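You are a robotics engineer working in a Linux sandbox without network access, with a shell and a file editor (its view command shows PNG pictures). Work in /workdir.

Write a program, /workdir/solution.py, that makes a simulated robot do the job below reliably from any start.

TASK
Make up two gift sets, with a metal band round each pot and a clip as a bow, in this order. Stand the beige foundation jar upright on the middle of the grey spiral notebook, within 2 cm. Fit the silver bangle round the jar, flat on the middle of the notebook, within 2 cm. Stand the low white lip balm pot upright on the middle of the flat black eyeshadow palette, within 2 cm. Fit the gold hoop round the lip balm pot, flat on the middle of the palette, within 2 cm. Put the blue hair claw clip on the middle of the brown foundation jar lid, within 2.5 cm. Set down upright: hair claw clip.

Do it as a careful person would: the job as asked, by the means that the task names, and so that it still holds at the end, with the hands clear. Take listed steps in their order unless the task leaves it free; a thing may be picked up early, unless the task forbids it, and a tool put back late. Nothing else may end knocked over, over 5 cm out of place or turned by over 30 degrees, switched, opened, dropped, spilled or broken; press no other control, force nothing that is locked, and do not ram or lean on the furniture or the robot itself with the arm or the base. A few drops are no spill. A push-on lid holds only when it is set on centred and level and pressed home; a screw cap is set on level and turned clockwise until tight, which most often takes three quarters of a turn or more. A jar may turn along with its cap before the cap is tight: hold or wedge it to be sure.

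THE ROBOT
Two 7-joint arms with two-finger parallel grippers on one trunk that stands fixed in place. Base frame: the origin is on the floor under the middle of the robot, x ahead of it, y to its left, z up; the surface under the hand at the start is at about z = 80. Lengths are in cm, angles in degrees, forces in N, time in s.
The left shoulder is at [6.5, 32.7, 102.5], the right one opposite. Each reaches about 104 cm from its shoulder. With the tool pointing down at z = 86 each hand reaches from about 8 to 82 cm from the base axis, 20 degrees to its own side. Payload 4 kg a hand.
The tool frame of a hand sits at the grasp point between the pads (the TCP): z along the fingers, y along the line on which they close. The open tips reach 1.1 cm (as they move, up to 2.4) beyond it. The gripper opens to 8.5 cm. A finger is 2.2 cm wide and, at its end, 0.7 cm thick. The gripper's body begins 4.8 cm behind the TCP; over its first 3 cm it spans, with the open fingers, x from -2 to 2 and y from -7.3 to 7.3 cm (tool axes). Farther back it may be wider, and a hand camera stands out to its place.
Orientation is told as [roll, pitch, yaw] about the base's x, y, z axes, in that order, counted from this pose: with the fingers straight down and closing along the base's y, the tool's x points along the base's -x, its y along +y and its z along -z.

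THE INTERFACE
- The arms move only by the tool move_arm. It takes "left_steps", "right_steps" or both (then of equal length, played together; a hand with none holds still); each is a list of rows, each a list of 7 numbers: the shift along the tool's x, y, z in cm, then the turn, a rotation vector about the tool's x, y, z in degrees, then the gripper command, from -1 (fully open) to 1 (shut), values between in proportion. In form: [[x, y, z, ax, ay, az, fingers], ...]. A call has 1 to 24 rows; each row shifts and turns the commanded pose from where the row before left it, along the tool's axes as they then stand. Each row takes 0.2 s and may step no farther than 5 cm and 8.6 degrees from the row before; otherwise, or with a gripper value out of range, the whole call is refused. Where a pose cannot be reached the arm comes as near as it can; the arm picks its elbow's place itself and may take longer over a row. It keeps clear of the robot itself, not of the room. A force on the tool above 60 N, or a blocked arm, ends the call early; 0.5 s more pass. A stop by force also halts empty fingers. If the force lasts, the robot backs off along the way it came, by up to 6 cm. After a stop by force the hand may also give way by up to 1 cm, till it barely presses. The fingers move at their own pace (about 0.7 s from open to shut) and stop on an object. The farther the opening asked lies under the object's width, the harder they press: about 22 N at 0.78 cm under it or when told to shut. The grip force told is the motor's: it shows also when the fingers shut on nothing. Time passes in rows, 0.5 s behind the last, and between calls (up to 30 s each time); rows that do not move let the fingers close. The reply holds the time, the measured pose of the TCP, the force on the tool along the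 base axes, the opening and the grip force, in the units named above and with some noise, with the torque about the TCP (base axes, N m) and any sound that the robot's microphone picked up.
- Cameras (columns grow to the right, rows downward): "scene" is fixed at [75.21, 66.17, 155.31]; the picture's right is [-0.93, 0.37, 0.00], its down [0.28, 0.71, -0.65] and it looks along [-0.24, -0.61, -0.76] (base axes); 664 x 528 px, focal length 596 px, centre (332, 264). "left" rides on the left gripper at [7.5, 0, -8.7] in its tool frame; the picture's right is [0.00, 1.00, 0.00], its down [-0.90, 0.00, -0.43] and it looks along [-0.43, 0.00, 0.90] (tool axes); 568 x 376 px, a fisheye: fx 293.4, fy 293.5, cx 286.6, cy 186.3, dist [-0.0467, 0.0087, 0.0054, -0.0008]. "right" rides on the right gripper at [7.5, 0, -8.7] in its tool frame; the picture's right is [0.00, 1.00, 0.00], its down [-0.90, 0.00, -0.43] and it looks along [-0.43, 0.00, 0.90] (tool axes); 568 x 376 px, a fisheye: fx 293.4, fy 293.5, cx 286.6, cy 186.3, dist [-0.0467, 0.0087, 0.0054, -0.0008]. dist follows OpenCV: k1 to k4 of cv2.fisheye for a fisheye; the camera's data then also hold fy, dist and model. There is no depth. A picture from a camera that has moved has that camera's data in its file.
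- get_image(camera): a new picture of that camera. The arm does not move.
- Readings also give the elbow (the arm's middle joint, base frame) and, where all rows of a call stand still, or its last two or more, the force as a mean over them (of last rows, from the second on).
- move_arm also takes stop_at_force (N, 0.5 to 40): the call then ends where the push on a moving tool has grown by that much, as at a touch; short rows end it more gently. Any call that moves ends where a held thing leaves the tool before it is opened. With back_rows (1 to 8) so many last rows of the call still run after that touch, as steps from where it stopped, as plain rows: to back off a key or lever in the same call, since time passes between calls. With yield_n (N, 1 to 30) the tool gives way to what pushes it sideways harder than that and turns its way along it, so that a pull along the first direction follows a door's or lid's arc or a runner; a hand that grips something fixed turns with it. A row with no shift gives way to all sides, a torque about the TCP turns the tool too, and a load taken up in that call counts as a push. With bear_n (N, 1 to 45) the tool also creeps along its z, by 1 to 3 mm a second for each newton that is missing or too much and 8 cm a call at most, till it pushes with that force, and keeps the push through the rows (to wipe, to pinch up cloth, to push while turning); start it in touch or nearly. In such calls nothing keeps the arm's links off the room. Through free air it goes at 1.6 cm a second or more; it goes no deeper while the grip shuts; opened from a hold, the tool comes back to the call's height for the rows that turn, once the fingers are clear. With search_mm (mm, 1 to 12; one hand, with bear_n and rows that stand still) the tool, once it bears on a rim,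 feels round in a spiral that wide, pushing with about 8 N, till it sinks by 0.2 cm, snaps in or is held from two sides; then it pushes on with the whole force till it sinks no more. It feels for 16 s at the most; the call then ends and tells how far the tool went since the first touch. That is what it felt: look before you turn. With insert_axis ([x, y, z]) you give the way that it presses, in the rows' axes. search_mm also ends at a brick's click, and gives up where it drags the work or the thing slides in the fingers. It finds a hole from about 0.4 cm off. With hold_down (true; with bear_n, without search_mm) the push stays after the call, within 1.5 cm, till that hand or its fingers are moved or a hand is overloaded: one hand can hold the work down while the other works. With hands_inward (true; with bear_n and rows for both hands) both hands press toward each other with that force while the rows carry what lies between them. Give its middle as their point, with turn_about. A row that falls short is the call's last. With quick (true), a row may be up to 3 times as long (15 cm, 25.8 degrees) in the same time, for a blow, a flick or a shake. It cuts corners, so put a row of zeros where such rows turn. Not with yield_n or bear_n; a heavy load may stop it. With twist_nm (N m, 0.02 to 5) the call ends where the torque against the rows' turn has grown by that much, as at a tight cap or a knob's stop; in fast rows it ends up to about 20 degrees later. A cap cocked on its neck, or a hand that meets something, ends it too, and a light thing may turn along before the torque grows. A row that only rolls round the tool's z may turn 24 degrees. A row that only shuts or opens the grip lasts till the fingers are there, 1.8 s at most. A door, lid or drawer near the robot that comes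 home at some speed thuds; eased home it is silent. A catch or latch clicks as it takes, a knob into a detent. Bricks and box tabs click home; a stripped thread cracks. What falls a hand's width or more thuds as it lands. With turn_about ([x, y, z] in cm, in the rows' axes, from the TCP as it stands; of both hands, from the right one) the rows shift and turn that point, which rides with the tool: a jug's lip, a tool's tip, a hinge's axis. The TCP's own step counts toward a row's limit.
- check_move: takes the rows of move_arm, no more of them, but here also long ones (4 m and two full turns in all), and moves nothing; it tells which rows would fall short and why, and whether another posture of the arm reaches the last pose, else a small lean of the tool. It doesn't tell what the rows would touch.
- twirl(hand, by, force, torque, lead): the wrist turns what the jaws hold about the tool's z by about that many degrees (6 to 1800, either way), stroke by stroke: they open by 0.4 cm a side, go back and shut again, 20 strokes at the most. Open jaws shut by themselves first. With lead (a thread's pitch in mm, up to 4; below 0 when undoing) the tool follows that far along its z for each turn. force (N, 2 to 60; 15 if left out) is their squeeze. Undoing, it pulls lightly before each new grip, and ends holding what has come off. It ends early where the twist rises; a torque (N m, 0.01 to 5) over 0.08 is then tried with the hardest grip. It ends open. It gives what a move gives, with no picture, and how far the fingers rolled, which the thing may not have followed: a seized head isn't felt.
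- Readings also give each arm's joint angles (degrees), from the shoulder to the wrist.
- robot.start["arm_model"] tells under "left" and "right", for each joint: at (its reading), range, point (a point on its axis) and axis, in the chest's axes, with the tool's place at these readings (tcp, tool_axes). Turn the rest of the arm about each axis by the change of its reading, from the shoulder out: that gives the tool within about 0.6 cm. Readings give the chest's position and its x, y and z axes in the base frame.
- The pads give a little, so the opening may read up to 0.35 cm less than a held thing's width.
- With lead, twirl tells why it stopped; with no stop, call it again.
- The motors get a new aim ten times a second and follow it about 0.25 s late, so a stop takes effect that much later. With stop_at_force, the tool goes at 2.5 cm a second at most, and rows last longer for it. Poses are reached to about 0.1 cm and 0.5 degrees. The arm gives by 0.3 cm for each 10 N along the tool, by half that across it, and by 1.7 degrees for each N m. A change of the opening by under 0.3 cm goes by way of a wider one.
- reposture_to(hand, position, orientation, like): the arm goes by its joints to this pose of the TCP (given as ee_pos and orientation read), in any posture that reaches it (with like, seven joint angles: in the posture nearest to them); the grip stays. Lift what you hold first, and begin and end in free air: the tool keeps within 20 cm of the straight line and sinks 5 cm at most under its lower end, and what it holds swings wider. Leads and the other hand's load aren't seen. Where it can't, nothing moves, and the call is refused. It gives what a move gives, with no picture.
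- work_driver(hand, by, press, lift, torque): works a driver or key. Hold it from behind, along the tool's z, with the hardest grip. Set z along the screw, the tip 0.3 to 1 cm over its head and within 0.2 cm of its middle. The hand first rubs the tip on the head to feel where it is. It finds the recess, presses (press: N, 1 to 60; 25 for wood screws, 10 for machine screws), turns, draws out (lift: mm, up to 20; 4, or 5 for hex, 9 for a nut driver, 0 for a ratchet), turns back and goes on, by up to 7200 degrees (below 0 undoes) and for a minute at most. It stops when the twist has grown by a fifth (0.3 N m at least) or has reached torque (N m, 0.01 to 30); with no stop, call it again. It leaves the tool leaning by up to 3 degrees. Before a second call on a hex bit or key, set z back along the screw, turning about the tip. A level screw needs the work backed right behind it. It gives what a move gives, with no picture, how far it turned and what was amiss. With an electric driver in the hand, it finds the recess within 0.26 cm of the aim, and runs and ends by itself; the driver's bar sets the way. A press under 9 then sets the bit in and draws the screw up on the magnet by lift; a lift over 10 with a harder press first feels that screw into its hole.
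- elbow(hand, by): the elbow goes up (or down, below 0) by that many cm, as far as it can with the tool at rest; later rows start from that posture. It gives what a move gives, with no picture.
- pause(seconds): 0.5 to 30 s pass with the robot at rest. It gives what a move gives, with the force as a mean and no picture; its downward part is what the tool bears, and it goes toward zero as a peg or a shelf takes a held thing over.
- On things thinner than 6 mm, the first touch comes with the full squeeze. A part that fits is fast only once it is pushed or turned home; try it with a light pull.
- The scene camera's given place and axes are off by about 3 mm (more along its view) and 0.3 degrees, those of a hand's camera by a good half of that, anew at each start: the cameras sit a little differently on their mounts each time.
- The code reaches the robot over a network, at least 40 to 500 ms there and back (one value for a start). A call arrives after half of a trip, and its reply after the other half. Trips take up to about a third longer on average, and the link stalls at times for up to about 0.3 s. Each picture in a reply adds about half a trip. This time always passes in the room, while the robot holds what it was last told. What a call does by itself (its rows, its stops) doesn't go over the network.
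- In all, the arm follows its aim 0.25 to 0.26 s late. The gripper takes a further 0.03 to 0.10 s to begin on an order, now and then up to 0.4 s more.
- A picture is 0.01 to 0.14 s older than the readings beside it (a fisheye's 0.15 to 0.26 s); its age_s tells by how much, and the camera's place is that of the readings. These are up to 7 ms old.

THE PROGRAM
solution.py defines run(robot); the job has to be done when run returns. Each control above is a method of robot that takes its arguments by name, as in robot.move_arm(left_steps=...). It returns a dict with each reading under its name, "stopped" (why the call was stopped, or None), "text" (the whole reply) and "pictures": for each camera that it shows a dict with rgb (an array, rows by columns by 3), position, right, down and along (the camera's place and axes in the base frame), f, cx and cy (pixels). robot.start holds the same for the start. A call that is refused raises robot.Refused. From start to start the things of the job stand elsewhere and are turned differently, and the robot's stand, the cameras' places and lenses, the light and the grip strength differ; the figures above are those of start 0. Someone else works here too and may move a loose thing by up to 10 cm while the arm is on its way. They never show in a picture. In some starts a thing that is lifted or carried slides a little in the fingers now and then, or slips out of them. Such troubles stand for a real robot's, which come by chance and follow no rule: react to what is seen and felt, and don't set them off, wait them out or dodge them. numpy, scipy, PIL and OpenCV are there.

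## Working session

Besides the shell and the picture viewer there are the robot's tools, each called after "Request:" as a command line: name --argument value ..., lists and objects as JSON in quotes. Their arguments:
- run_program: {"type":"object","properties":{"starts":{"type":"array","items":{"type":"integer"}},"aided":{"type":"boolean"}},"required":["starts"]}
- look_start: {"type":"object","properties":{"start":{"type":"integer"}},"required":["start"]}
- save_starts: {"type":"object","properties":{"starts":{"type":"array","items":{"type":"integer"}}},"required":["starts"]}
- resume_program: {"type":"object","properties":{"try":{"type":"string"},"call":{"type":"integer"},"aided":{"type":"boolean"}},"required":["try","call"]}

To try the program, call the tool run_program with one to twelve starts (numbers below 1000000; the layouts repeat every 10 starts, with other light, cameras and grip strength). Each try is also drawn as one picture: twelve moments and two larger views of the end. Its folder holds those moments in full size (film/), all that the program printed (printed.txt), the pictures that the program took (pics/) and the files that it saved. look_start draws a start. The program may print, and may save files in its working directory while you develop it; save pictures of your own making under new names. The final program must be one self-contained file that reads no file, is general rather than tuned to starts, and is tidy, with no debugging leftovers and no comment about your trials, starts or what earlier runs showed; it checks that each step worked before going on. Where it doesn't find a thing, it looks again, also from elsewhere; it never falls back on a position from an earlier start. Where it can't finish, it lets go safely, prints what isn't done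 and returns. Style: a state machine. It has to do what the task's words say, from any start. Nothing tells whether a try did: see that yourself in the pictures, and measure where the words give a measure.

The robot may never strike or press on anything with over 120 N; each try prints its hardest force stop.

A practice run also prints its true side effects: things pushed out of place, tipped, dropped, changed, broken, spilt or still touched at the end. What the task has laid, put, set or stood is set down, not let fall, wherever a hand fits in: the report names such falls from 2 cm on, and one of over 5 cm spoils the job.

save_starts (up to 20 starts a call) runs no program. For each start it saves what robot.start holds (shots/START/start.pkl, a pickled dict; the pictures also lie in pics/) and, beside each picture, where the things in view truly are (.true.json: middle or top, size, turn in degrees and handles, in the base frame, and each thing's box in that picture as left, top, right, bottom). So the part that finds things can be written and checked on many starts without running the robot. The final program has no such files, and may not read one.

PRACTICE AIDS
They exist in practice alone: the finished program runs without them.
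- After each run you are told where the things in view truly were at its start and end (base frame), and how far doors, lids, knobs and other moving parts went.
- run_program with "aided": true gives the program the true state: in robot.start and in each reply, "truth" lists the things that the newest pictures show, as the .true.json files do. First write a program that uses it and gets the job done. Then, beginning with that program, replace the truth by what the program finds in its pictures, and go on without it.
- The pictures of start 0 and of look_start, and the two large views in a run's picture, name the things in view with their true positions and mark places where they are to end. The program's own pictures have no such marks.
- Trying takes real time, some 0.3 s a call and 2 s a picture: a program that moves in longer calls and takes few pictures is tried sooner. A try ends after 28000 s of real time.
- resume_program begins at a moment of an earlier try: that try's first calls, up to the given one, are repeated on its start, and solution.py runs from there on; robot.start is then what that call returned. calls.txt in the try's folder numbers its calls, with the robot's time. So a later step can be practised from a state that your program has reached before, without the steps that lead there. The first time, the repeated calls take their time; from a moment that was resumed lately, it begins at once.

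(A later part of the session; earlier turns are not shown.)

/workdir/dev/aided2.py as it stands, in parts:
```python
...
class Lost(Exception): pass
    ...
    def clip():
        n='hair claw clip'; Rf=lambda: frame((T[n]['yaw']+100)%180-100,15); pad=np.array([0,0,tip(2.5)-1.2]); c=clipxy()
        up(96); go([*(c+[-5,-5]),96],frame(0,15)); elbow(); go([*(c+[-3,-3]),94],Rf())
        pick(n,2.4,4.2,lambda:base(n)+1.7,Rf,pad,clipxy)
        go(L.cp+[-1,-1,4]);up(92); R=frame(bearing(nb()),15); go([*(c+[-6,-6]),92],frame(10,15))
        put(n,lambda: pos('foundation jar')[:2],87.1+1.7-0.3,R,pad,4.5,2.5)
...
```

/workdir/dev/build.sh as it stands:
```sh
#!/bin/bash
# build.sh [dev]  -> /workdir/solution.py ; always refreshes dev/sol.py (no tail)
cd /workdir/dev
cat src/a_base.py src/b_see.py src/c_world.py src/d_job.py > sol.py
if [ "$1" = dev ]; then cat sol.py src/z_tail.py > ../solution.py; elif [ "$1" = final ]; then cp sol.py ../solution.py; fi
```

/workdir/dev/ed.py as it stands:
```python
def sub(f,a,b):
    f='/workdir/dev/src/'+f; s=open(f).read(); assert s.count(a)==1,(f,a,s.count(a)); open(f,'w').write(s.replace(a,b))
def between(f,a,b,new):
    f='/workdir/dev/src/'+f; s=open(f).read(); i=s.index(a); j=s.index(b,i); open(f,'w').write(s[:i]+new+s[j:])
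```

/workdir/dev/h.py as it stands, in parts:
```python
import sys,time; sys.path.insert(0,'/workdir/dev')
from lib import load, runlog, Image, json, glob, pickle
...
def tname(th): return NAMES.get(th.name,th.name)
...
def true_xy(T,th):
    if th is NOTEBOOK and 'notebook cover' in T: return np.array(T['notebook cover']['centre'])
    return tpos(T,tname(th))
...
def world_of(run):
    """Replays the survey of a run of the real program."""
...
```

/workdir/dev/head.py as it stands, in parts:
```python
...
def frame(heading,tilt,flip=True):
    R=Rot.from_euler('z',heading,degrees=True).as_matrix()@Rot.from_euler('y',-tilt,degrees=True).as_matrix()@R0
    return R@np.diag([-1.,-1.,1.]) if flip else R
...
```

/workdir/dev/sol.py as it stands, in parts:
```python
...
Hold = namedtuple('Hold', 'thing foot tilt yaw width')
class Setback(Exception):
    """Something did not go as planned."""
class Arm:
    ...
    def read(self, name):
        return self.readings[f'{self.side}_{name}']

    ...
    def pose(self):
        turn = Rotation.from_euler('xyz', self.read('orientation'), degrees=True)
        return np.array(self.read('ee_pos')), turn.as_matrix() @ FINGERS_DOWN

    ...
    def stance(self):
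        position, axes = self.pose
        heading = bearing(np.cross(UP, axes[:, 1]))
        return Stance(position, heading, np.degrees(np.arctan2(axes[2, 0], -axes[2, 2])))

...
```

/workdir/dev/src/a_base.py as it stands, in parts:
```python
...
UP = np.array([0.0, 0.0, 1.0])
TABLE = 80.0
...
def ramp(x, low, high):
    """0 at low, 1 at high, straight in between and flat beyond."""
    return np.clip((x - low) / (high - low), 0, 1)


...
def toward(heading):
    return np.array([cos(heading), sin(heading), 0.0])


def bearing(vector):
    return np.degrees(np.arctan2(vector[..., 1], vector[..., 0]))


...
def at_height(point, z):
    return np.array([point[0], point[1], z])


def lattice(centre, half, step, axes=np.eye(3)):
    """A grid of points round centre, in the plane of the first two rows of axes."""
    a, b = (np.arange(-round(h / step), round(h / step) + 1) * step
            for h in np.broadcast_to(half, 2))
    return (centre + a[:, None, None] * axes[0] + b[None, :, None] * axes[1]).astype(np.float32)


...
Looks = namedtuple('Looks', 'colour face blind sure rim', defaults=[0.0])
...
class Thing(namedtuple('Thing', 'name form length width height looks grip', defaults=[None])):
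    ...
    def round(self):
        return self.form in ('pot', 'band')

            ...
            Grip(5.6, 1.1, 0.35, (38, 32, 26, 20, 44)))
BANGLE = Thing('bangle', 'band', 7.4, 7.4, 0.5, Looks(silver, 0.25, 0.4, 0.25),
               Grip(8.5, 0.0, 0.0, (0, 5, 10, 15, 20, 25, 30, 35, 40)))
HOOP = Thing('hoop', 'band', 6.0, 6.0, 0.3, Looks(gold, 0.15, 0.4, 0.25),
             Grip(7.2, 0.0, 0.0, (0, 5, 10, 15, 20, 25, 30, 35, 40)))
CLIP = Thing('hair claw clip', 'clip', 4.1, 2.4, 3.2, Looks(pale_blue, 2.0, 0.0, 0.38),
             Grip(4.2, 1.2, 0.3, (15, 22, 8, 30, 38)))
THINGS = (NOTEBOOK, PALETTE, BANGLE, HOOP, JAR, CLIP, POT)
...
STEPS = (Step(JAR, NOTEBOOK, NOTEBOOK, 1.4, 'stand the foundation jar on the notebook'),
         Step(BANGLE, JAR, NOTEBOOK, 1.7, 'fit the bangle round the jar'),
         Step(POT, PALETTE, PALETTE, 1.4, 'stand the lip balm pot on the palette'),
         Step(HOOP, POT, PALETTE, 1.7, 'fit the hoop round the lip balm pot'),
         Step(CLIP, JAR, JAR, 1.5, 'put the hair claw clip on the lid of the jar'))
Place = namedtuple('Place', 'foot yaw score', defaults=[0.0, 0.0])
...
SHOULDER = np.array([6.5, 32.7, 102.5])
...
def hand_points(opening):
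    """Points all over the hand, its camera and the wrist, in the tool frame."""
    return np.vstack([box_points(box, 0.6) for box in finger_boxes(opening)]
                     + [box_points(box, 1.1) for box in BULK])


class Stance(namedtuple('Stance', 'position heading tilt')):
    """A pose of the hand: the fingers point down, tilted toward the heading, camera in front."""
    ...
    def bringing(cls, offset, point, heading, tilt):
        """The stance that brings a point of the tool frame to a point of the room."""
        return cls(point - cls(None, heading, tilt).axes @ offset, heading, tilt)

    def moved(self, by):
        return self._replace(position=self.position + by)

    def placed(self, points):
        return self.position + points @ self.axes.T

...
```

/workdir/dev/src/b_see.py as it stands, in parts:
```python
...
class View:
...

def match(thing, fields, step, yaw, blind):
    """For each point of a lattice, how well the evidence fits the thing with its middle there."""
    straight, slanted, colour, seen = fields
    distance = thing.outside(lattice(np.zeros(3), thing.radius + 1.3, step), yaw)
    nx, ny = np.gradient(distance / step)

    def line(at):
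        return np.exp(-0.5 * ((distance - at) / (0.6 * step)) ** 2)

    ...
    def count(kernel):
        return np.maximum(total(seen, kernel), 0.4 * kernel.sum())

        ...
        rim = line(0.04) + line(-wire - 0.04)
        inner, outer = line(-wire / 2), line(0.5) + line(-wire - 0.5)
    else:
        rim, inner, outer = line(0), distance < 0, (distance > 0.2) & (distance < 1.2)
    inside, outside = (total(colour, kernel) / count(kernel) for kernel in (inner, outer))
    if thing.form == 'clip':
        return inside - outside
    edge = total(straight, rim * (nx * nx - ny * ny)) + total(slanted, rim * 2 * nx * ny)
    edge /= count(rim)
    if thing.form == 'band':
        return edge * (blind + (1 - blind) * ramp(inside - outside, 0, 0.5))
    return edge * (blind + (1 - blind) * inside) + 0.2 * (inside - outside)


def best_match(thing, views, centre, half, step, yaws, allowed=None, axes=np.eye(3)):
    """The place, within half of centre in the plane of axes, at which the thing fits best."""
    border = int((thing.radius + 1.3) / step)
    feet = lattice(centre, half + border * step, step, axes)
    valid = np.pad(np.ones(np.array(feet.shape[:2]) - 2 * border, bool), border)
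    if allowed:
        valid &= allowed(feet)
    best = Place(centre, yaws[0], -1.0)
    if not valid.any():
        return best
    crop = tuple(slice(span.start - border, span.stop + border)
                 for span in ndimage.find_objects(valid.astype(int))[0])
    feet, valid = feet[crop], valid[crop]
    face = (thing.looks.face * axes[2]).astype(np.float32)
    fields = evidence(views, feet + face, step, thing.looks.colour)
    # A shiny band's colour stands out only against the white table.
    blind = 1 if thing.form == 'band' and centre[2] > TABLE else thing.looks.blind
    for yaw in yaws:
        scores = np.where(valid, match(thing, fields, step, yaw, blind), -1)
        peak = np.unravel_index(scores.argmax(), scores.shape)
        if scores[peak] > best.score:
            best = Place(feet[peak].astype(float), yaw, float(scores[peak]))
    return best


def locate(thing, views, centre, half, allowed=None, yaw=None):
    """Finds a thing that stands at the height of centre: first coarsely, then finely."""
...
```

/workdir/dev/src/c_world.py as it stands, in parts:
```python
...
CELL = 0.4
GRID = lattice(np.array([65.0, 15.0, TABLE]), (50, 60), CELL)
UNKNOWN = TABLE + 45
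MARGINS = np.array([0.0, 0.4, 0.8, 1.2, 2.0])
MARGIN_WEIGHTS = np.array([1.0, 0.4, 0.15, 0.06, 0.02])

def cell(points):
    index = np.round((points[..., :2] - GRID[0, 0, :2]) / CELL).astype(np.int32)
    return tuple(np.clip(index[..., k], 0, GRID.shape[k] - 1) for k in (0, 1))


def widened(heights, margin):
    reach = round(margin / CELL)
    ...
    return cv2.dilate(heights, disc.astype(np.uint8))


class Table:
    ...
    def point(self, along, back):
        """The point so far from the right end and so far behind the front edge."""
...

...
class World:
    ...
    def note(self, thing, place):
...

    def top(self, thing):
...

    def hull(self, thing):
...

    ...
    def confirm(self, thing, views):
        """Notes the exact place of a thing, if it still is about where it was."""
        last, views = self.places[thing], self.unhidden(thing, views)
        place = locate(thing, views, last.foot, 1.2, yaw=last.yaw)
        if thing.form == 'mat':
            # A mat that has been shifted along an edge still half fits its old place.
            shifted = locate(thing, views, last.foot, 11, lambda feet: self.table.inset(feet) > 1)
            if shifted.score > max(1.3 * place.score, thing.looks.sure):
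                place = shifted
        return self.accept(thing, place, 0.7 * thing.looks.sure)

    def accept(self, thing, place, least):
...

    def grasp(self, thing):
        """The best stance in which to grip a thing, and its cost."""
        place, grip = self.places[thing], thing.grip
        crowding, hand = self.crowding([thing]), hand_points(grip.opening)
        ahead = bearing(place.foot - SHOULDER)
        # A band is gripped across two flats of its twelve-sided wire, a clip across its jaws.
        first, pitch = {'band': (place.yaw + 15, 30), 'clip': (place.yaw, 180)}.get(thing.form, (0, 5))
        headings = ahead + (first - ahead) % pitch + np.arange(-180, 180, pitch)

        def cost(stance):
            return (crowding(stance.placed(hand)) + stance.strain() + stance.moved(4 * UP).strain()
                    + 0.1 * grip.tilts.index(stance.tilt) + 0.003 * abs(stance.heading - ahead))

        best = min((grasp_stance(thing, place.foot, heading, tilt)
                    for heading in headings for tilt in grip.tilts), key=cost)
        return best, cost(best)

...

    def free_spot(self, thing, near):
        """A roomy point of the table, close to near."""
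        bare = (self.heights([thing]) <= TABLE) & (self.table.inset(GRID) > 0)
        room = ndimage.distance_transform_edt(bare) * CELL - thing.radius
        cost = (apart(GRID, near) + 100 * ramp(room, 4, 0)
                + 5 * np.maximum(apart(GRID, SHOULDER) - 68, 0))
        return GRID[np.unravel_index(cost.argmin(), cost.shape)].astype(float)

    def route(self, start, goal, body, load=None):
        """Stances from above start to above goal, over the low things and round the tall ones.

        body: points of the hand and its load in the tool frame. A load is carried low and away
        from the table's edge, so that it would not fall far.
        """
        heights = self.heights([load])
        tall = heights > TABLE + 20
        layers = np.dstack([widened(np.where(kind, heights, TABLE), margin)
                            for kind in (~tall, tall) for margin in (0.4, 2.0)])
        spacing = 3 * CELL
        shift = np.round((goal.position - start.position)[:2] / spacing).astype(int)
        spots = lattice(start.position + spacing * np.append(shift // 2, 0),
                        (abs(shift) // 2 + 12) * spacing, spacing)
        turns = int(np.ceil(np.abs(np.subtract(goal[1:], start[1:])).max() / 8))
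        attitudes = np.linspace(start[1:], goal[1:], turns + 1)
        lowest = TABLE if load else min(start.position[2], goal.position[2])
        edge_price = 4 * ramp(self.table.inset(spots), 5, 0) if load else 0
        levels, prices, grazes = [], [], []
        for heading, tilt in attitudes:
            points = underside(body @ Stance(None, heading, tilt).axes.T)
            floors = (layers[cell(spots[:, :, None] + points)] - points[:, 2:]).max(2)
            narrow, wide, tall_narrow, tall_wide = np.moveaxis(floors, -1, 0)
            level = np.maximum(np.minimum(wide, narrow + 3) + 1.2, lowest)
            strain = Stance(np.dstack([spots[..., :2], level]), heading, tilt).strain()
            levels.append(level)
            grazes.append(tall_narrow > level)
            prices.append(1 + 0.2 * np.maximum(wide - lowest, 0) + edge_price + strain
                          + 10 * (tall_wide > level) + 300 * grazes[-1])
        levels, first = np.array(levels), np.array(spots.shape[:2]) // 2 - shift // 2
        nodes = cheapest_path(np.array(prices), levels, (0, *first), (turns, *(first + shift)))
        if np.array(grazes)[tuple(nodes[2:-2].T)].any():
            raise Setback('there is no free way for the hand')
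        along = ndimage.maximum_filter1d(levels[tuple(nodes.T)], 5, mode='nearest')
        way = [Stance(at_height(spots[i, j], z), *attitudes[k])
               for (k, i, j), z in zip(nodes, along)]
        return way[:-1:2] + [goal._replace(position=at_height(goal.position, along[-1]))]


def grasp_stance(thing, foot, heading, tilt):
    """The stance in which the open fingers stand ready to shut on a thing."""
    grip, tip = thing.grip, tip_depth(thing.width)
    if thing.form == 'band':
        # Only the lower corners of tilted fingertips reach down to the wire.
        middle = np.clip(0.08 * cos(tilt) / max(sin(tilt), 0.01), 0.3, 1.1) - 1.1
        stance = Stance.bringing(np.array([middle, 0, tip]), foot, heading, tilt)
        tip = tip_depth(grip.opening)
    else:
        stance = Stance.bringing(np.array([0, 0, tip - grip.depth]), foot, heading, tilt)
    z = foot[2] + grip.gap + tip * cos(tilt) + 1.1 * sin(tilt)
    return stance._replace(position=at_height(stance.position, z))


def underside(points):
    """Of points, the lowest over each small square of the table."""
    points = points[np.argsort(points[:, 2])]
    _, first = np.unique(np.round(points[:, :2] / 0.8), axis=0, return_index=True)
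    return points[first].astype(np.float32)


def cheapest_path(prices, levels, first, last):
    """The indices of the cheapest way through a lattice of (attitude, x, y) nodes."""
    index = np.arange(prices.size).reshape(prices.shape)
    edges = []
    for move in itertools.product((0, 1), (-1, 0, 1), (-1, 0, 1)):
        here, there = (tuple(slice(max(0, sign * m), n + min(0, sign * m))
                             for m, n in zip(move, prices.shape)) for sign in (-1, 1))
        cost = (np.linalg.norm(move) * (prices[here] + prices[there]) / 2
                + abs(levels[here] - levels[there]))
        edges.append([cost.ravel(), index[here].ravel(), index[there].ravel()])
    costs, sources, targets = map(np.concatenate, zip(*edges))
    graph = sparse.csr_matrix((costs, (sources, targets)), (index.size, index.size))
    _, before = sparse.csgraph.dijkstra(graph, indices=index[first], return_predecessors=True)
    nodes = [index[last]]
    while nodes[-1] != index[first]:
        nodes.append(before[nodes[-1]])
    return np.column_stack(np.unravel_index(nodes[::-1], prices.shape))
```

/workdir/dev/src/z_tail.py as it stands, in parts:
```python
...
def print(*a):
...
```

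View /workdir/v/a.png

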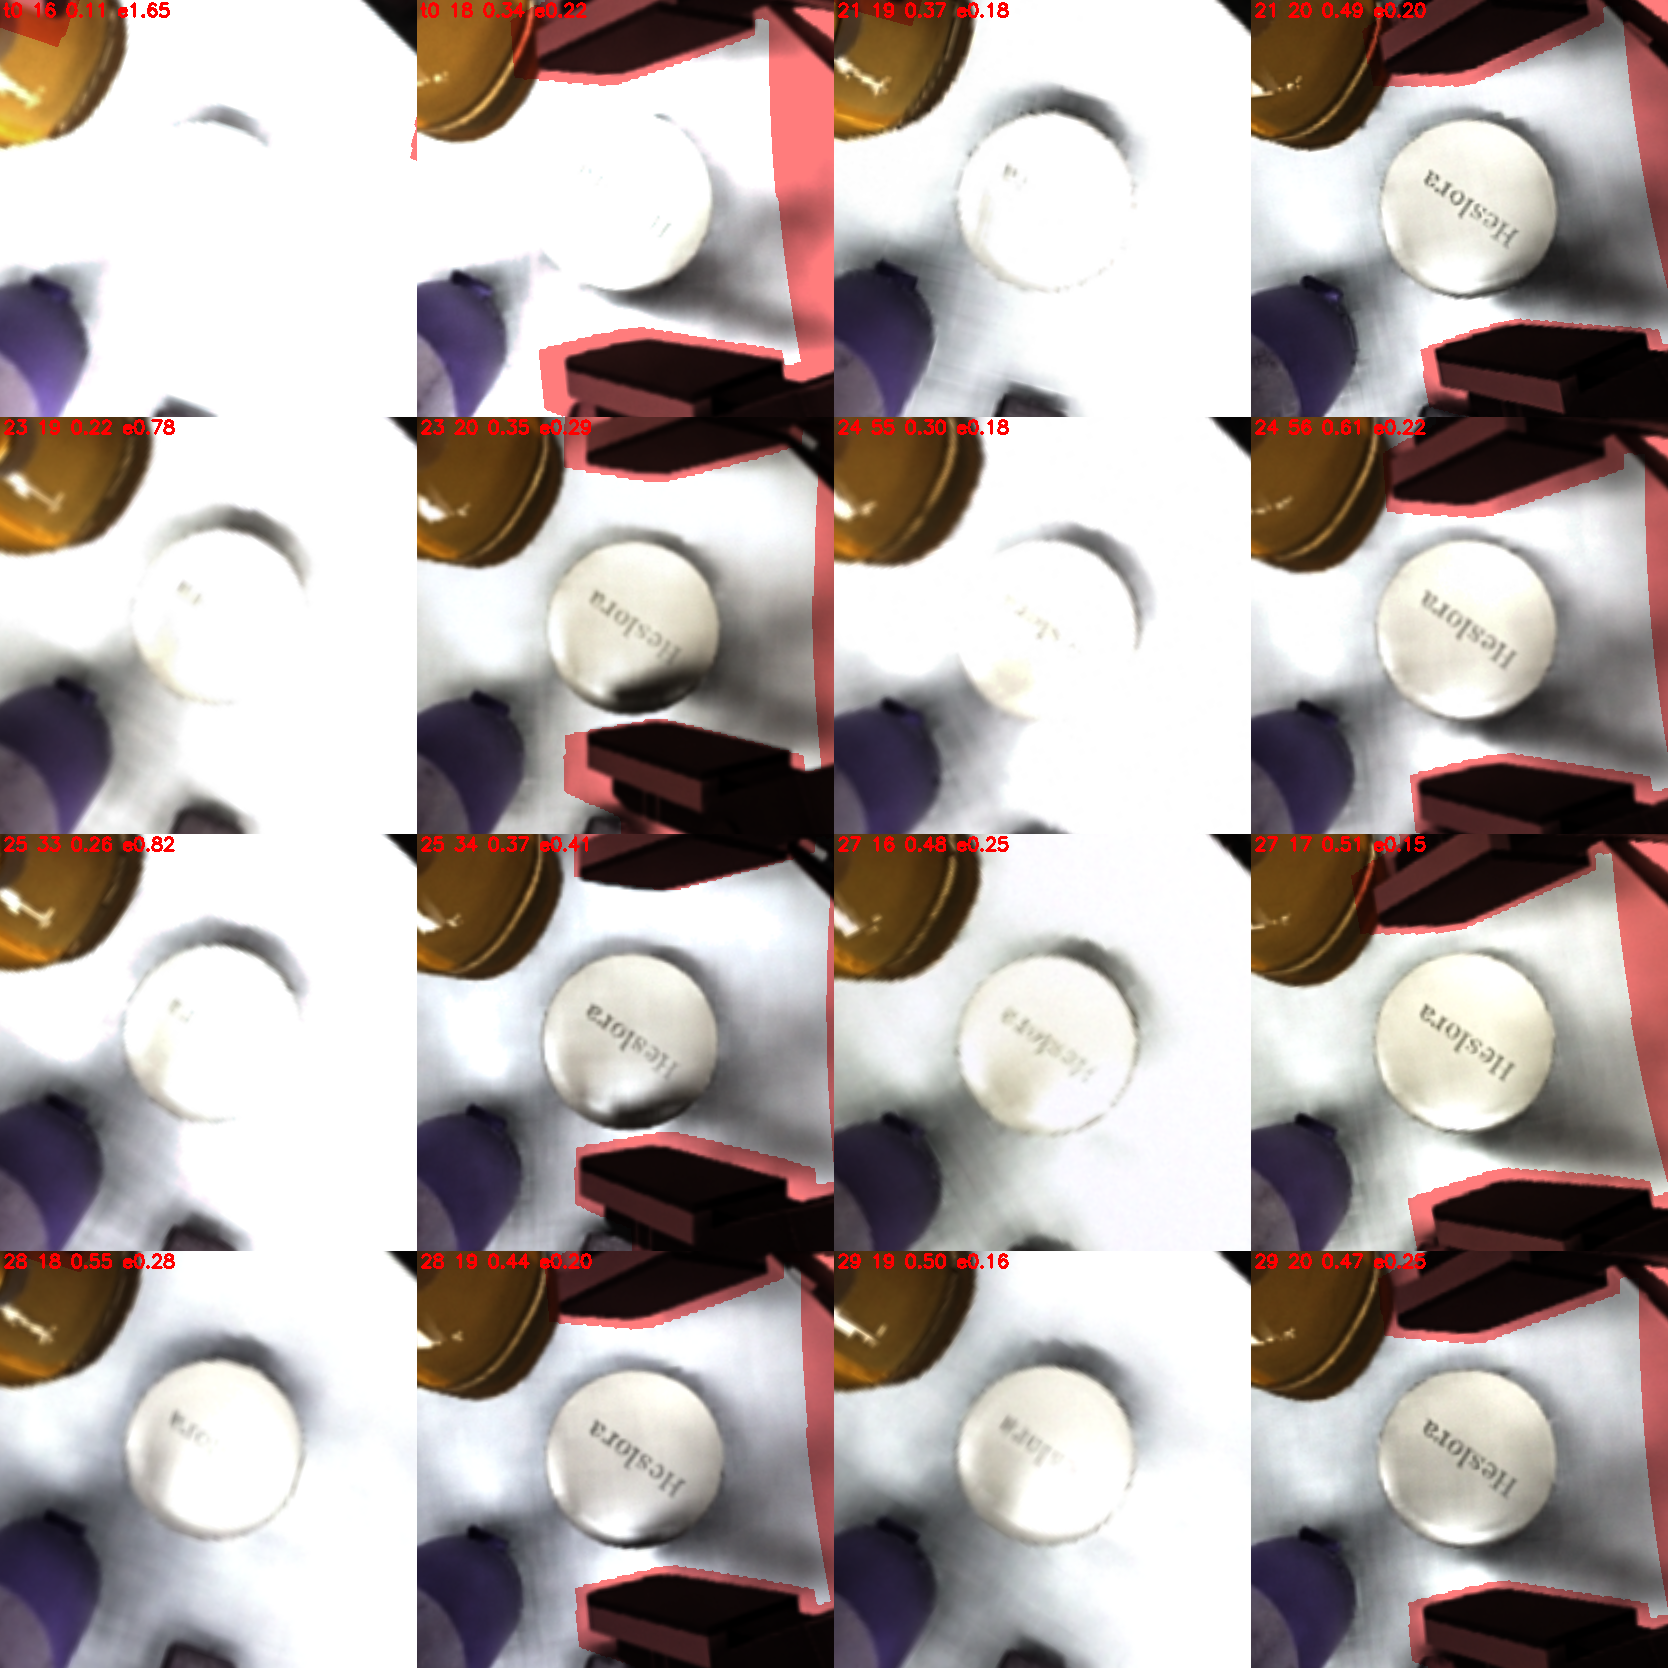

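```bash
cd /workdir/dev; cp -r src src_v1; cat > /tmp/e3.py <<'E'
import sys; sys.path.insert(0,'/workdir/dev')
from ed import *
# seeing
sub('b_see.py','def match(thing, fields, step, yaw, blind):','def match(thing, fields, step, yaw):')
sub('b_see.py','''    edge /= count(rim)
''','''    edge, blind = edge / count(rim), thing.looks.blind
''')
sub('b_see.py','''    # A shiny band's colour stands out only against the white table.
    blind = 1 if thing.form == 'band' and centre[2] > TABLE else thing.looks.blind
''','')
sub('b_see.py','match(thing, fields, step, yaw, blind), -1)','match(thing, fields, step, yaw), -1)')
sub('a_base.py','Looks(silver, 0.25, 0.4, 0.25)','Looks(silver, 0.25, 0.75, 0.28)')
sub('c_world.py','''        return self.accept(thing, place, 0.7 * thing.looks.sure)
''','''        if place.score < min(thing.looks.sure, last.score):
            # A faint sighting tells that the thing is there, but not exactly where.
            return place.score >= 0.7 * thing.looks.sure
        return self.accept(thing, place, 0.7 * thing.looks.sure)
''')
between('c_world.py','    def grasp(self','    def free_spot(','''    def grasp(self, thing, goal, heading=None):
        """The best stance in which to grip a thing and take it to goal, and its cost."""
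        place, grip = self.places[thing], thing.grip
        crowding, hand = self.crowding([thing]), hand_points(grip.opening)
        ahead = bearing(place.foot - SHOULDER)
        wanted = ahead if heading is None else heading
        # A band is gripped across two flats of its twelve-sided wire, a clip across its jaws.
        first, pitch = {'band': (place.yaw + 15, 30), 'clip': (place.yaw, 180)}.get(thing.form, (0, 5))
        headings = ahead + (first - ahead) % pitch + np.arange(-180, 180, pitch)
        at_goal = {tilt: min(grasp_stance(thing, goal, bearing(goal - SHOULDER) + turn, tilt)
                             .moved(2 * UP).strain() for turn in range(-60, 61, 30))
                   for tilt in grip.tilts}

        def cost(stance):
            return (crowding(stance.placed(hand)) + stance.strain() + stance.moved(4 * UP).strain()
                    + at_goal[stance.tilt] + 0.1 * grip.tilts.index(stance.tilt)
                    + 0.003 * abs(stance.heading - wanted))

        best = min((grasp_stance(thing, place.foot, heading, tilt)
                    for heading in headings for tilt in grip.tilts), key=cost)
        return best, cost(best)

    def setting(self, hold, foot, above, heading, without):
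        """The best stance in which to set the held thing's foot down at a point, from above."""
        crowding, hand = self.crowding(without), hand_points(hold.thing.grip.opening)
        ahead = bearing(foot - SHOULDER)
        return min((Stance.bringing(hold.foot, foot, ahead + turn, hold.tilt)
                    for turn in range(-120, 121, 5)),
                   key=lambda stance: crowding(stance.placed(hand)) + stance.strain()
                   + stance.moved(above * UP).strain() + 0.003 * abs(stance.heading - heading))

''')
between('c_world.py','    def route(self','\n\ndef grasp_stance','''    def route(self, start, goal, body, load=None):
        """Stances from above start to above goal, over the low things and round the tall ones.

        body: points of the hand and its load in the tool frame. A load is kept just above the
        table, and taken round things rather than over them, so that it could not fall far.
        """
        heights = self.heights([load])
        tall = heights > TABLE + 20
        layers = np.dstack([widened(np.where(kind, heights, TABLE), margin)
                            for kind in (~tall, tall) for margin in (0.4, 2.0)])
        spacing, axes = 0.5 if load else 1.2, self.table.axes
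        shift = np.round(axes @ (goal.position - start.position) / spacing).astype(int)
        spots = lattice(start.position + spacing * (shift // 2) @ axes,
                        abs(shift) // 2 * spacing + 14, spacing, axes)
        turns = int(np.ceil(np.abs(np.subtract(goal[1:], start[1:])).max() / 8))
        attitudes = np.linspace(start[1:], goal[1:], turns + 1)
        inset = self.table.inset(spots)
        levels, prices, grazes = [], [], []
        for heading, tilt in attitudes:
            points = underside(body @ Stance(None, heading, tilt).axes.T)
            floors = np.array([(layers[cell(row[:, None] + points)] - points[:, 2:]).max(1)
                               for row in spots])
            narrow, wide, tall_narrow, tall_wide = np.moveaxis(floors, -1, 0)
            if load:
                level = narrow + CLEARANCE
                price = (1.5 * (narrow - narrow.min()) + 0.15 * (wide - narrow)
                         + 3 * ramp(inset, 6, 0) + 30 * ramp(inset, 0.3, -1.2))
            else:
                lowest = min(start.position[2], goal.position[2])
                level = np.maximum(np.minimum(wide, narrow + 3) + CLEARANCE, lowest)
                price = 0.2 * np.maximum(wide - lowest, 0)
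            strain = Stance(np.dstack([spots[..., :2], level]), heading, tilt).strain()
            levels.append(level)
            grazes.append(tall_narrow > level)
            prices.append(spacing * (1 + price + strain + 10 * (tall_wide > level) + 300 * grazes[-1]))
        levels, first = np.array(levels), np.array(spots.shape[:2]) // 2 - shift // 2
        nodes = cheapest_path(np.array(prices), levels, (0, *first), (turns, *(first + shift)))
        if np.array(grazes)[tuple(nodes[2:-2].T)].any():
            raise Setback('there is no free way for the hand')
        along = ndimage.maximum_filter1d(levels[tuple(nodes.T)], 7 if load else 5, mode='nearest')
        way = [Stance(at_height(spots[i, j], z), *attitudes[k])
               for (k, i, j), z in zip(nodes, along)]
        return way[:-1:2] + [goal._replace(position=at_height(goal.position, along[-1]))]
''')
sub('c_world.py','UNKNOWN = TABLE + 45\n','UNKNOWN = TABLE + 45\nCLEARANCE = 1.2\n')
E
python /tmp/e3.py; ./build.sh; cat > t12.py <<'E'
from h import *
import pickle,os
def world_full(r):
    f='/tmp/wf_%s.pkl'%r
    L,V,W,mk=world_of(r); T=L[7]['truth']
    for th in THINGS:
        c=at_height(true_xy(T,th),80); W.note(th,locate(th,V,c,1.5))
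    for th in (BANGLE,HOOP): W.places[th]=W.places[th]._replace(yaw=T[tname(th)]['yaw'])
    return W
ax=np.array([[-1,1,0],[-1,-1,0],[0,0,2**.5]])/2**.5
ims=[]
for r in sys.argv[1:]:
    W=world_full(r); c=W.table.point(32,16); P=lattice(c,(22,34),0.08,ax); hh=W.heights()[cell(P)]
    im=np.ascontiguousarray(cv2.applyColorMap(np.clip(np.sqrt((hh-80)/14)*255,0,255).astype(np.uint8),cv2.COLORMAP_TURBO)[...,::-1]); im[W.table.inset(P)<0]//=2
    px=lambda p:(int((p-c)@ax[1]/0.08+P.shape[1]/2),int((p-c)@ax[0]/0.08+P.shape[0]/2))
    for k,step in enumerate(STEPS):
        th,host,seat=step[:3]; pl=W.places[th]; t0=time.time()
        st,cost=W.grasp(th,W.top(host)); hold=Hold(th,st.axes.T@(pl.foot-st.position),st.tilt,pl.yaw-st.heading,th.width)
        del W.places[th]; foot=at_height(W.top(host),W.top(seat)[2]); above=W.top(host)[2]-foot[2]+(1.2 if th.form=='pot' else 2.2)
        goal=W.setting(hold,foot,above,W.table.heading if th.form=='pot' else st.heading,[host])
        start=st.moved(1.2*UP); body=np.vstack([hand_points(th.width),(pl.foot+th.hull(pl.yaw)-st.position)@st.axes])
        g=goal.moved(above*UP-(5.5 if th is CLIP else 0)*toward(goal.heading))
        way=W.route(start,g,body,th); F=np.array([s.placed(hold.foot) for s in way])
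        for f,s in zip(F,way): cv2.circle(im,px(f),2+int(f[2]-81),[(255,255,255),(200,200,200),(255,0,255),(255,255,0),(0,255,255)][k],1)
        print(r[-2:],th.name[:12],'h%.0f t%.0f c%.1f -> h%.0f'%(st.heading,st.tilt,cost,goal.heading),'strain %.1f'%g.strain(),'min inset %.1f'%W.table.inset(F).min(),'z',''.join('%x'%min(15,int(round(z-80))) for z in F[:,2]),'%.1fs'%(time.time()-t0))
        W.note(th,Place(foot,goal.heading+hold.yaw))
    ims.append(im)
Image.fromarray(np.vstack([np.hstack(ims[k:k+2]) for k in range(0,len(ims),2)])).save('/workdir/v/a.png')
E
python t12.py 011_start21 011_start22 011_start24 011_start25 011_start26 011_start27
```

```text
21 foundation j h-65 t32 c0.4 -> h-68 strain 0.0 min inset 0.9 z 44111111111111133333333333111222222222222222 4.2s
21 bangle h-50 t35 c0.8 -> h-68 strain 0.0 min inset 5.3 z 222222222222222223333345888888888 4.8s
21 lip balm pot h-80 t38 c1.8 -> h-47 strain 0.0 min inset 1.4 z 11111111111233333333333 5.8s
21 hoop h-14 t10 c0.4 -> h-12 strain 0.0 min inset 3.3 z 222222222222355555555 1.7s
21 hair claw cl h57 t15 c0.4 -> h57 strain 0.0 min inset 6.2 z 1111111111122222222222222468888888 1.7s
22 foundation j h-70 t32 c0.3 -> h-69 strain 0.0 min inset 0.4 z 1111111111111111111111111333322222222222222222222 3.6s
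22 bangle h-11 t10 c0.3 -> h-9 strain 0.0 min inset 9.4 z 22223333333338888888 1.9s
22 lip balm pot h-85 t38 c1.8 -> h-54 strain 0.0 min inset 1.5 z 11111111111111111233333333 5.1s
22 hoop h-23 t30 c0.6 -> h11 strain 0.0 min inset 5.9 z 1111111111111133333555666 5.5sTraceback (most recent call last):
  File "/workdir/dev/t12.py", line 23, in <module>
    way=W.route(start,g,body,th); F=np.array([s.placed(hold.foot) for s in way])
  File "/workdir/dev/sol.py", line 713, in route
    raise Setback('there is no free way for the hand')
sol.Setback: there is no free way for the hand
```

View /workdir/v/a.png

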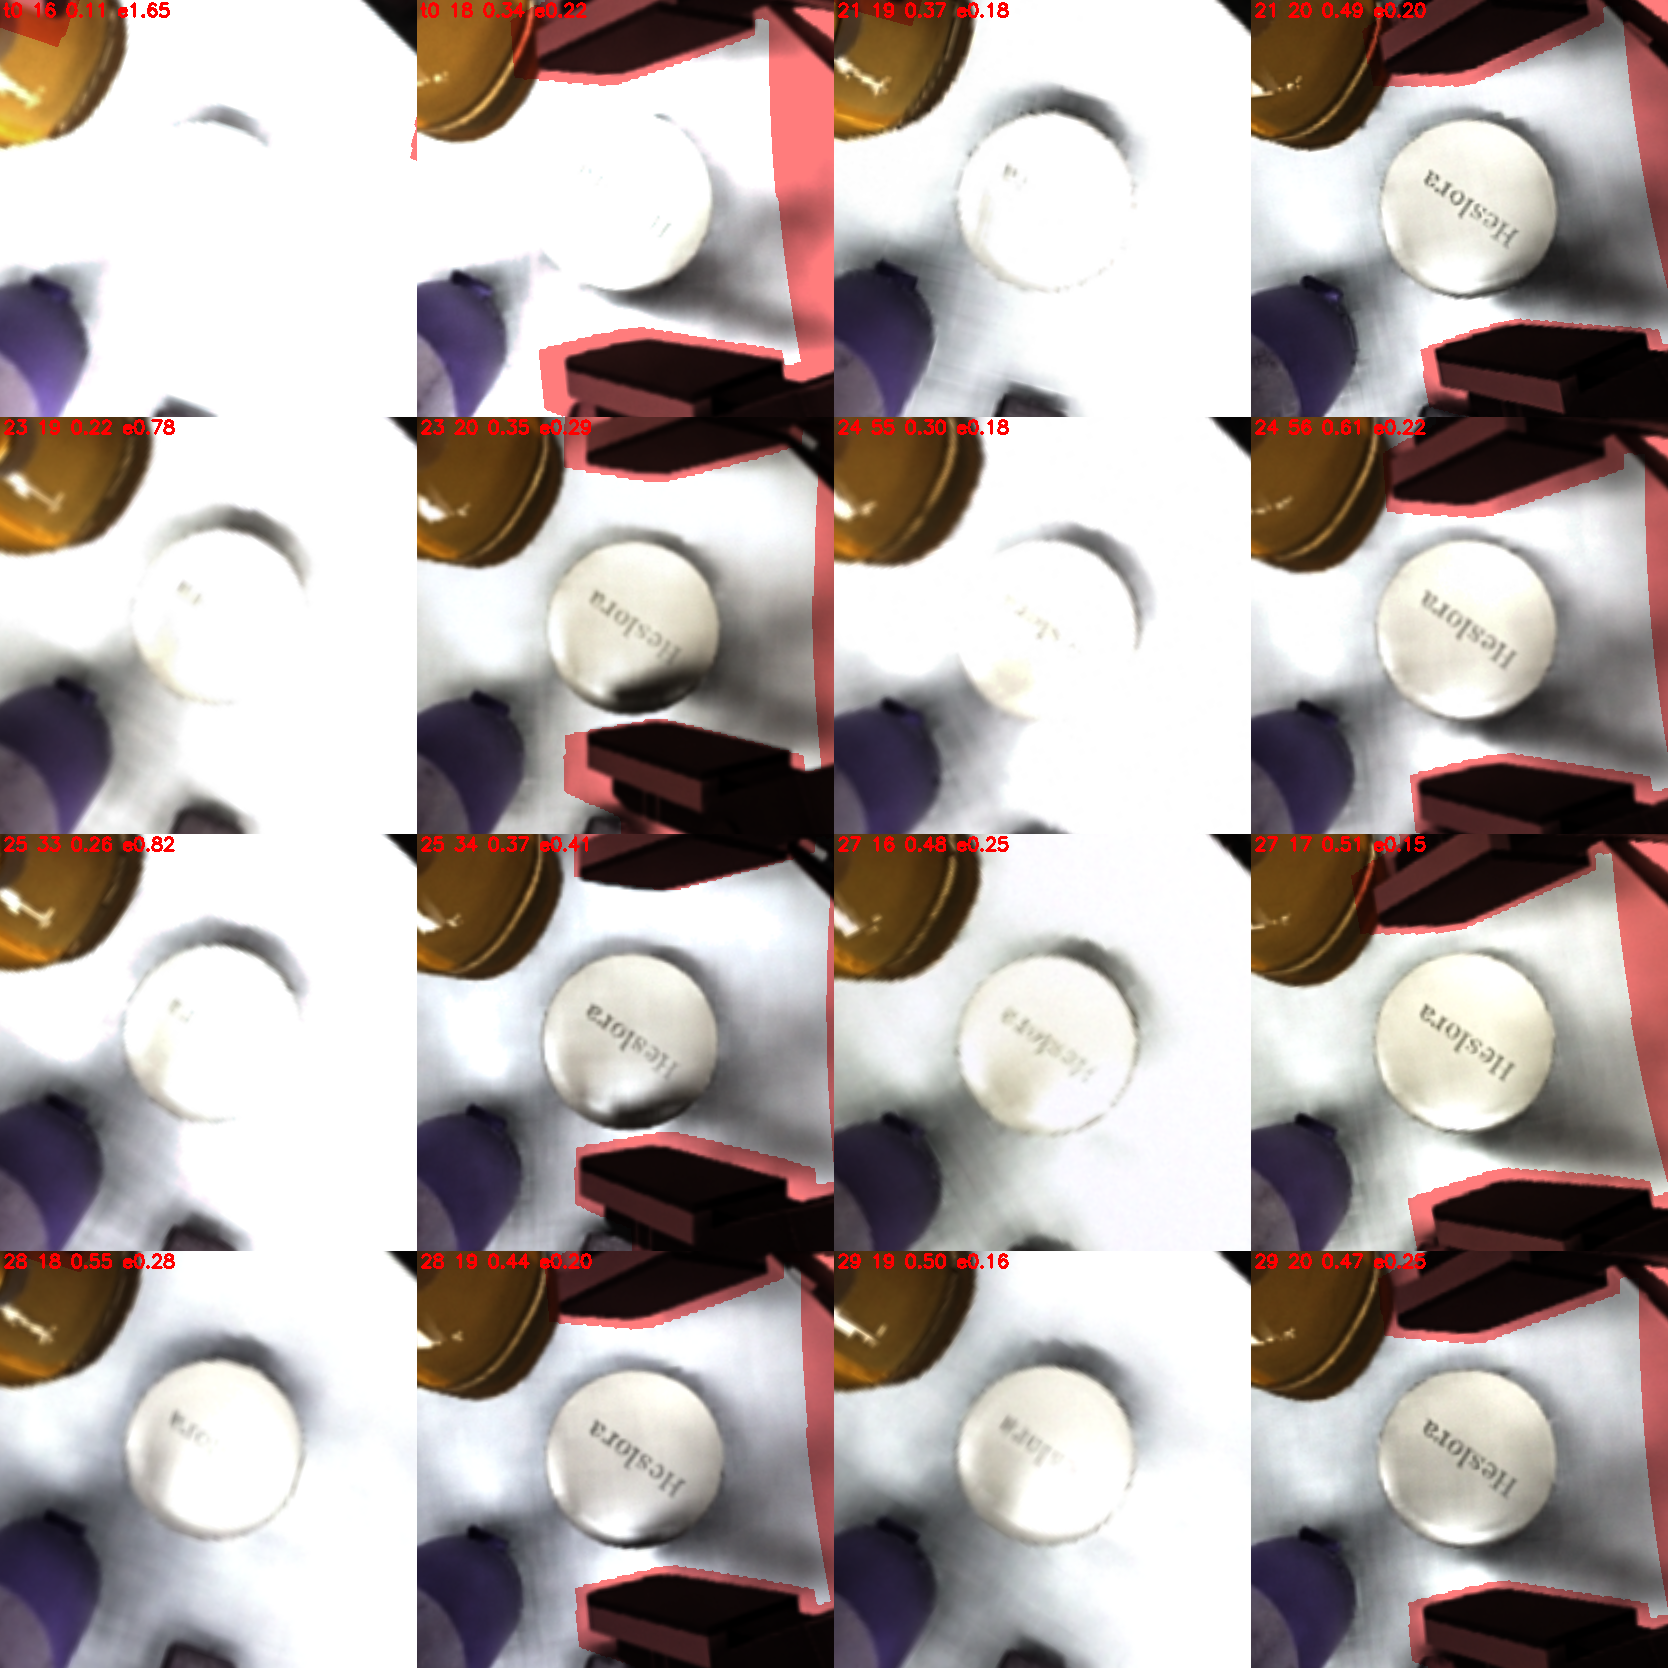

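```bash
cd /workdir/dev; cat > /tmp/e4.py <<'E'
import sys; sys.path.insert(0,'/workdir/dev')
from ed import *
between('c_world.py','    def setting(self','    def free_spot(','''    def setting(self, hold, foot, entry, heading, without):
        """The best stance in which to set the held thing's foot down at a point.

        entry: how far back and how far up the hand stands before.
        """
        crowding, hand = self.crowding(without), hand_points(hold.thing.grip.opening)
        ahead = bearing(foot - SHOULDER)

        def cost(stance):
            return 0.003 * abs(stance.heading - heading) + sum(
                crowding(pose.placed(hand)) + pose.strain() for pose in (stance, stance.backed(*entry)))

        return min((Stance.bringing(hold.foot, foot, ahead + turn, hold.tilt)
                    for turn in range(-120, 121, 5)), key=cost)

''')
sub('a_base.py','''    def placed(self, points):''','''    def backed(self, back, up):
        return self.moved(up * UP - back * toward(self.heading))

    def placed(self, points):''')
between('c_world.py','    def route(self','\n\ndef grasp_stance','''    def route(self, start, goal, body, load=None):
        """Stances from above start to above goal, over the low things and round the tall ones.

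        body: points of the hand and its load in the tool frame. A load is kept just above the
        table, and taken round things rather than over them, so that it could not fall far.
        """
        heights = self.heights([load])
        tall = heights > TABLE + 20
        layers = np.dstack([widened(np.where(kind, heights, TABLE), margin)
                            for kind in (~tall, tall) for margin in (0.4, 2.0)])
        ends = np.column_stack(cell(np.array([start.position, goal.position])))
        low = np.maximum(ends.min(0) - 36, 0)
        window = tuple(slice(a, b, 2) for a, b in zip(low, ends.max(0) + 37))
        spots, inset = GRID[window], self.table.inset(GRID[window])
        turns = int(np.ceil(np.abs(np.subtract(goal[1:], start[1:])).max() / 8))
        attitudes = np.linspace(start[1:], goal[1:], turns + 1)
        spare = np.outer(np.arange(1, 4 if load else 1), (np.copysign(8, goal[1] - start[1]), 0))
        attitudes = np.vstack([attitudes[0] - spare[::-1], attitudes, attitudes[-1] + spare])
        levels, prices, grazes = [], [], []
        for heading, tilt in attitudes:
            narrow, wide, tall_narrow, tall_wide = lowest_levels(
                layers, window, body @ Stance(None, heading, tilt).axes.T)
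            if load:
                level = narrow + CLEARANCE
                price = (1.5 * (narrow - narrow.min()) + 0.15 * (wide - narrow)
                         + 3 * ramp(inset, 6, 0) + 30 * ramp(inset, 0.3, -1.2))
            else:
                lowest = min(start.position[2], goal.position[2])
                level = np.maximum(np.minimum(wide, narrow + 3) + CLEARANCE, lowest)
                price = 0.2 * np.maximum(wide - lowest, 0)
            strain = Stance(np.dstack([spots[..., :2], level]), heading, tilt).strain()
            levels.append(level)
            grazes.append(tall_narrow > level)
            prices.append(1 + price + strain + 10 * (tall_wide > level) + 300 * grazes[-1])
        levels, (first, last) = np.array(levels), (ends - low) // 2
        nodes = cheapest_path(np.array(prices), levels, (len(spare), *first),
                              (len(spare) + turns, *last))
        if np.array(grazes)[tuple(nodes[3:-3].T)].any():
            raise Setback('there is no free way for the hand')
        way = [start] + [Stance(spots[i, j], *attitudes[k]) for k, i, j in nodes[1:-1]] + [goal]
        along = ndimage.maximum_filter1d(levels[tuple(nodes.T)], 5, mode='nearest')
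        way = [stance._replace(position=at_height(stance.position, z))
               for stance, z in zip(way, np.append(along, along[-1]))]
        return way[:-1:2] + way[-1:]
''')
between('c_world.py','def underside(','def cheapest_path','''def lowest_levels(layers, window, points):
    """For each layer of heights, how low points, given from a cell of the window, may come."""
    points = points[np.argsort(points[:, 2])]
    offsets, lowest = np.unique(np.round(points[:, :2] / CELL).astype(int), axis=0,
                                return_index=True)
    border = abs(offsets).max()
    padded = np.pad(layers, ((border, border), (border, border), (0, 0)), mode='edge')
    levels = np.zeros_like(layers[window])
    for (i, j), z in zip(offsets + border, points[lowest, 2].astype(np.float32)):
        shifted = padded[i:i + layers.shape[0], j:j + layers.shape[1]]
        np.maximum(levels, shifted[window] - z, out=levels)
    return np.moveaxis(levels, -1, 0)


''')
sub('c_world.py','''    for move in itertools.product((0, 1), (-1, 0, 1), (-1, 0, 1)):''','''    for move in itertools.product((-1, 0, 1), repeat=3):''')
E
python /tmp/e4.py; ./build.sh; python - <<'E'
s=open('t12.py').read()
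s=s.replace("goal=W.setting(hold,foot,above,W.table.heading if th.form=='pot' else st.heading,[host])","entry=(5.5 if th is CLIP else 0,above); goal=W.setting(hold,foot,entry,bearing(foot-pl.foot) if th is CLIP else st.heading,[host])")
s=s.replace("g=goal.moved(above*UP-(5.5 if th is CLIP else 0)*toward(goal.heading))","g=goal.backed(*entry)")
s=s.replace("'min inset %.1f'%W.table.inset(F).min()","'min inset %.1f h%.0f'%(W.table.inset(F).min(),way[W.table.inset(F).argmin()].heading)")
open('t12.py','w').write(s)
E
python t12.py 011_start21 011_start22 011_start24 011_start25 011_start26 011_start27
```

```text
21 foundation j h-65 t32 c0.4 -> h-68 strain 0.0 min inset 1.3 h-65 z 441111113333333331122222222 2.1s
21 bangle h-50 t35 c0.8 -> h-68 strain 0.0 min inset 5.3 h-50 z 222222222333389999 1.1s
21 lip balm pot h-80 t38 c1.8 -> h-82 strain 0.0 min inset 1.5 h-64 z 4411111333333 1.4s
21 hoop h-14 t10 c0.4 -> h-12 strain 0.0 min inset 3.3 h-12 z 222222235666 0.9s
21 hair claw cl h57 t15 c0.4 -> h-128 strain 0.0 min inset 12.6 h57 z 11111111122233 2.1s
22 foundation j h-70 t32 c0.3 -> h-74 strain 0.0 min inset 1.2 h-62 z 4411111111111123333322222222 2.4s
22 bangle h-11 t10 c0.3 -> h-9 strain 0.0 min inset 9.4 h-9 z 223333388888 1.4s
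22 lip balm pot h-85 t38 c1.8 -> h-84 strain 0.0 min inset 1.3 h-68 z 111111111111233333 2.3s
22 hoop h-23 t30 c0.6 -> h11 strain 0.0 min inset 5.9 h11 z 111111113355566 1.6s
22 hair claw cl h57 t15 c0.3 -> h-134 strain 0.0 min inset 12.8 h57 z 111111111122233 2.9s
24 foundation j h-70 t32 c0.3 -> h-71 strain 0.0 min inset 1.3 h-62 z 441111113333333333322222222222222 2.1s
24 bangle h-60 t15 c0.4 -> h-61 strain 0.0 min inset 8.9 h-61 z 2222223333888888 1.1s
24 lip balm pot h-75 t38 c1.4 -> h-74 strain 0.0 min inset 1.5 h-58 z 6611113333333 1.7s
24 hoop h-17 t25 c0.5 -> h11 strain 0.0 min inset 5.3 h11 z 111111115666 1.7s
24 hair claw cl h57 t15 c1.2 -> h-71 strain 0.0 min inset 11.3 h-71 z 111111111122233 2.5s
25 foundation j h-80 t32 c0.3 -> h-79 strain 0.0 min inset 1.0 h-63 z 111111113333333333222222222 2.3s
25 bangle h46 t0 c0.2 -> h46 strain 0.0 min inset 9.9 h46 z 233388888 1.0s
25 lip balm pot h-85 t38 c1.2 -> h-87 strain 0.0 min inset 1.2 h-69 z 1111111333333 1.9s
25 hoop h-31 t30 c0.7 -> h-57 strain 0.0 min inset 3.4 h-57 z 1111111111155566 1.7s
25 hair claw cl h54 t15 c0.3 -> h-134 strain 0.0 min inset 12.6 h54 z 1111111112233 3.1s
26 foundation j h-80 t32 c0.3 -> h-81 strain 0.0 min inset 0.7 h-56 z 441111111111333333331112222222222 2.3s
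26 bangle h-23 t0 c0.0 -> h-21 strain 0.0 min inset 8.1 h-21 z 2222233338999 0.9s
26 lip balm pot h-85 t38 c1.5 -> h-87 strain 0.0 min inset 0.9 h-61 z 5511111112233333 1.8s
26 hoop h-54 t35 c0.8 -> h-52 strain 0.0 min inset 5.1 h-52 z 1111111111335555 1.3s
26 hair claw cl h54 t15 c0.3 -> h-111 strain 0.0 min inset 12.5 h54 z 111111111122233 2.2s
27 foundation j h-65 t32 c0.4 -> h-69 strain 0.0 min inset 1.4 h-49 z 441111113333333333112222222 2.3s
27 bangle h-28 t30 c0.8 -> h-69 strain 0.0 min inset 6.7 h-28 z 222222222233388888 1.9s
27 lip balm pot h-75 t38 c1.6 -> h-74 strain 0.0 min inset 1.3 h-66 z 44111113333333 2.0s
27 hoop h-9 t0 c0.1 -> h-9 strain 0.0 min inset 4.7 h-9 z 236666 0.9s
27 hair claw cl h54 t15 c0.4 -> h-134 strain 0.0 min inset 12.8 h54 z 11111111112233 2.7s
```

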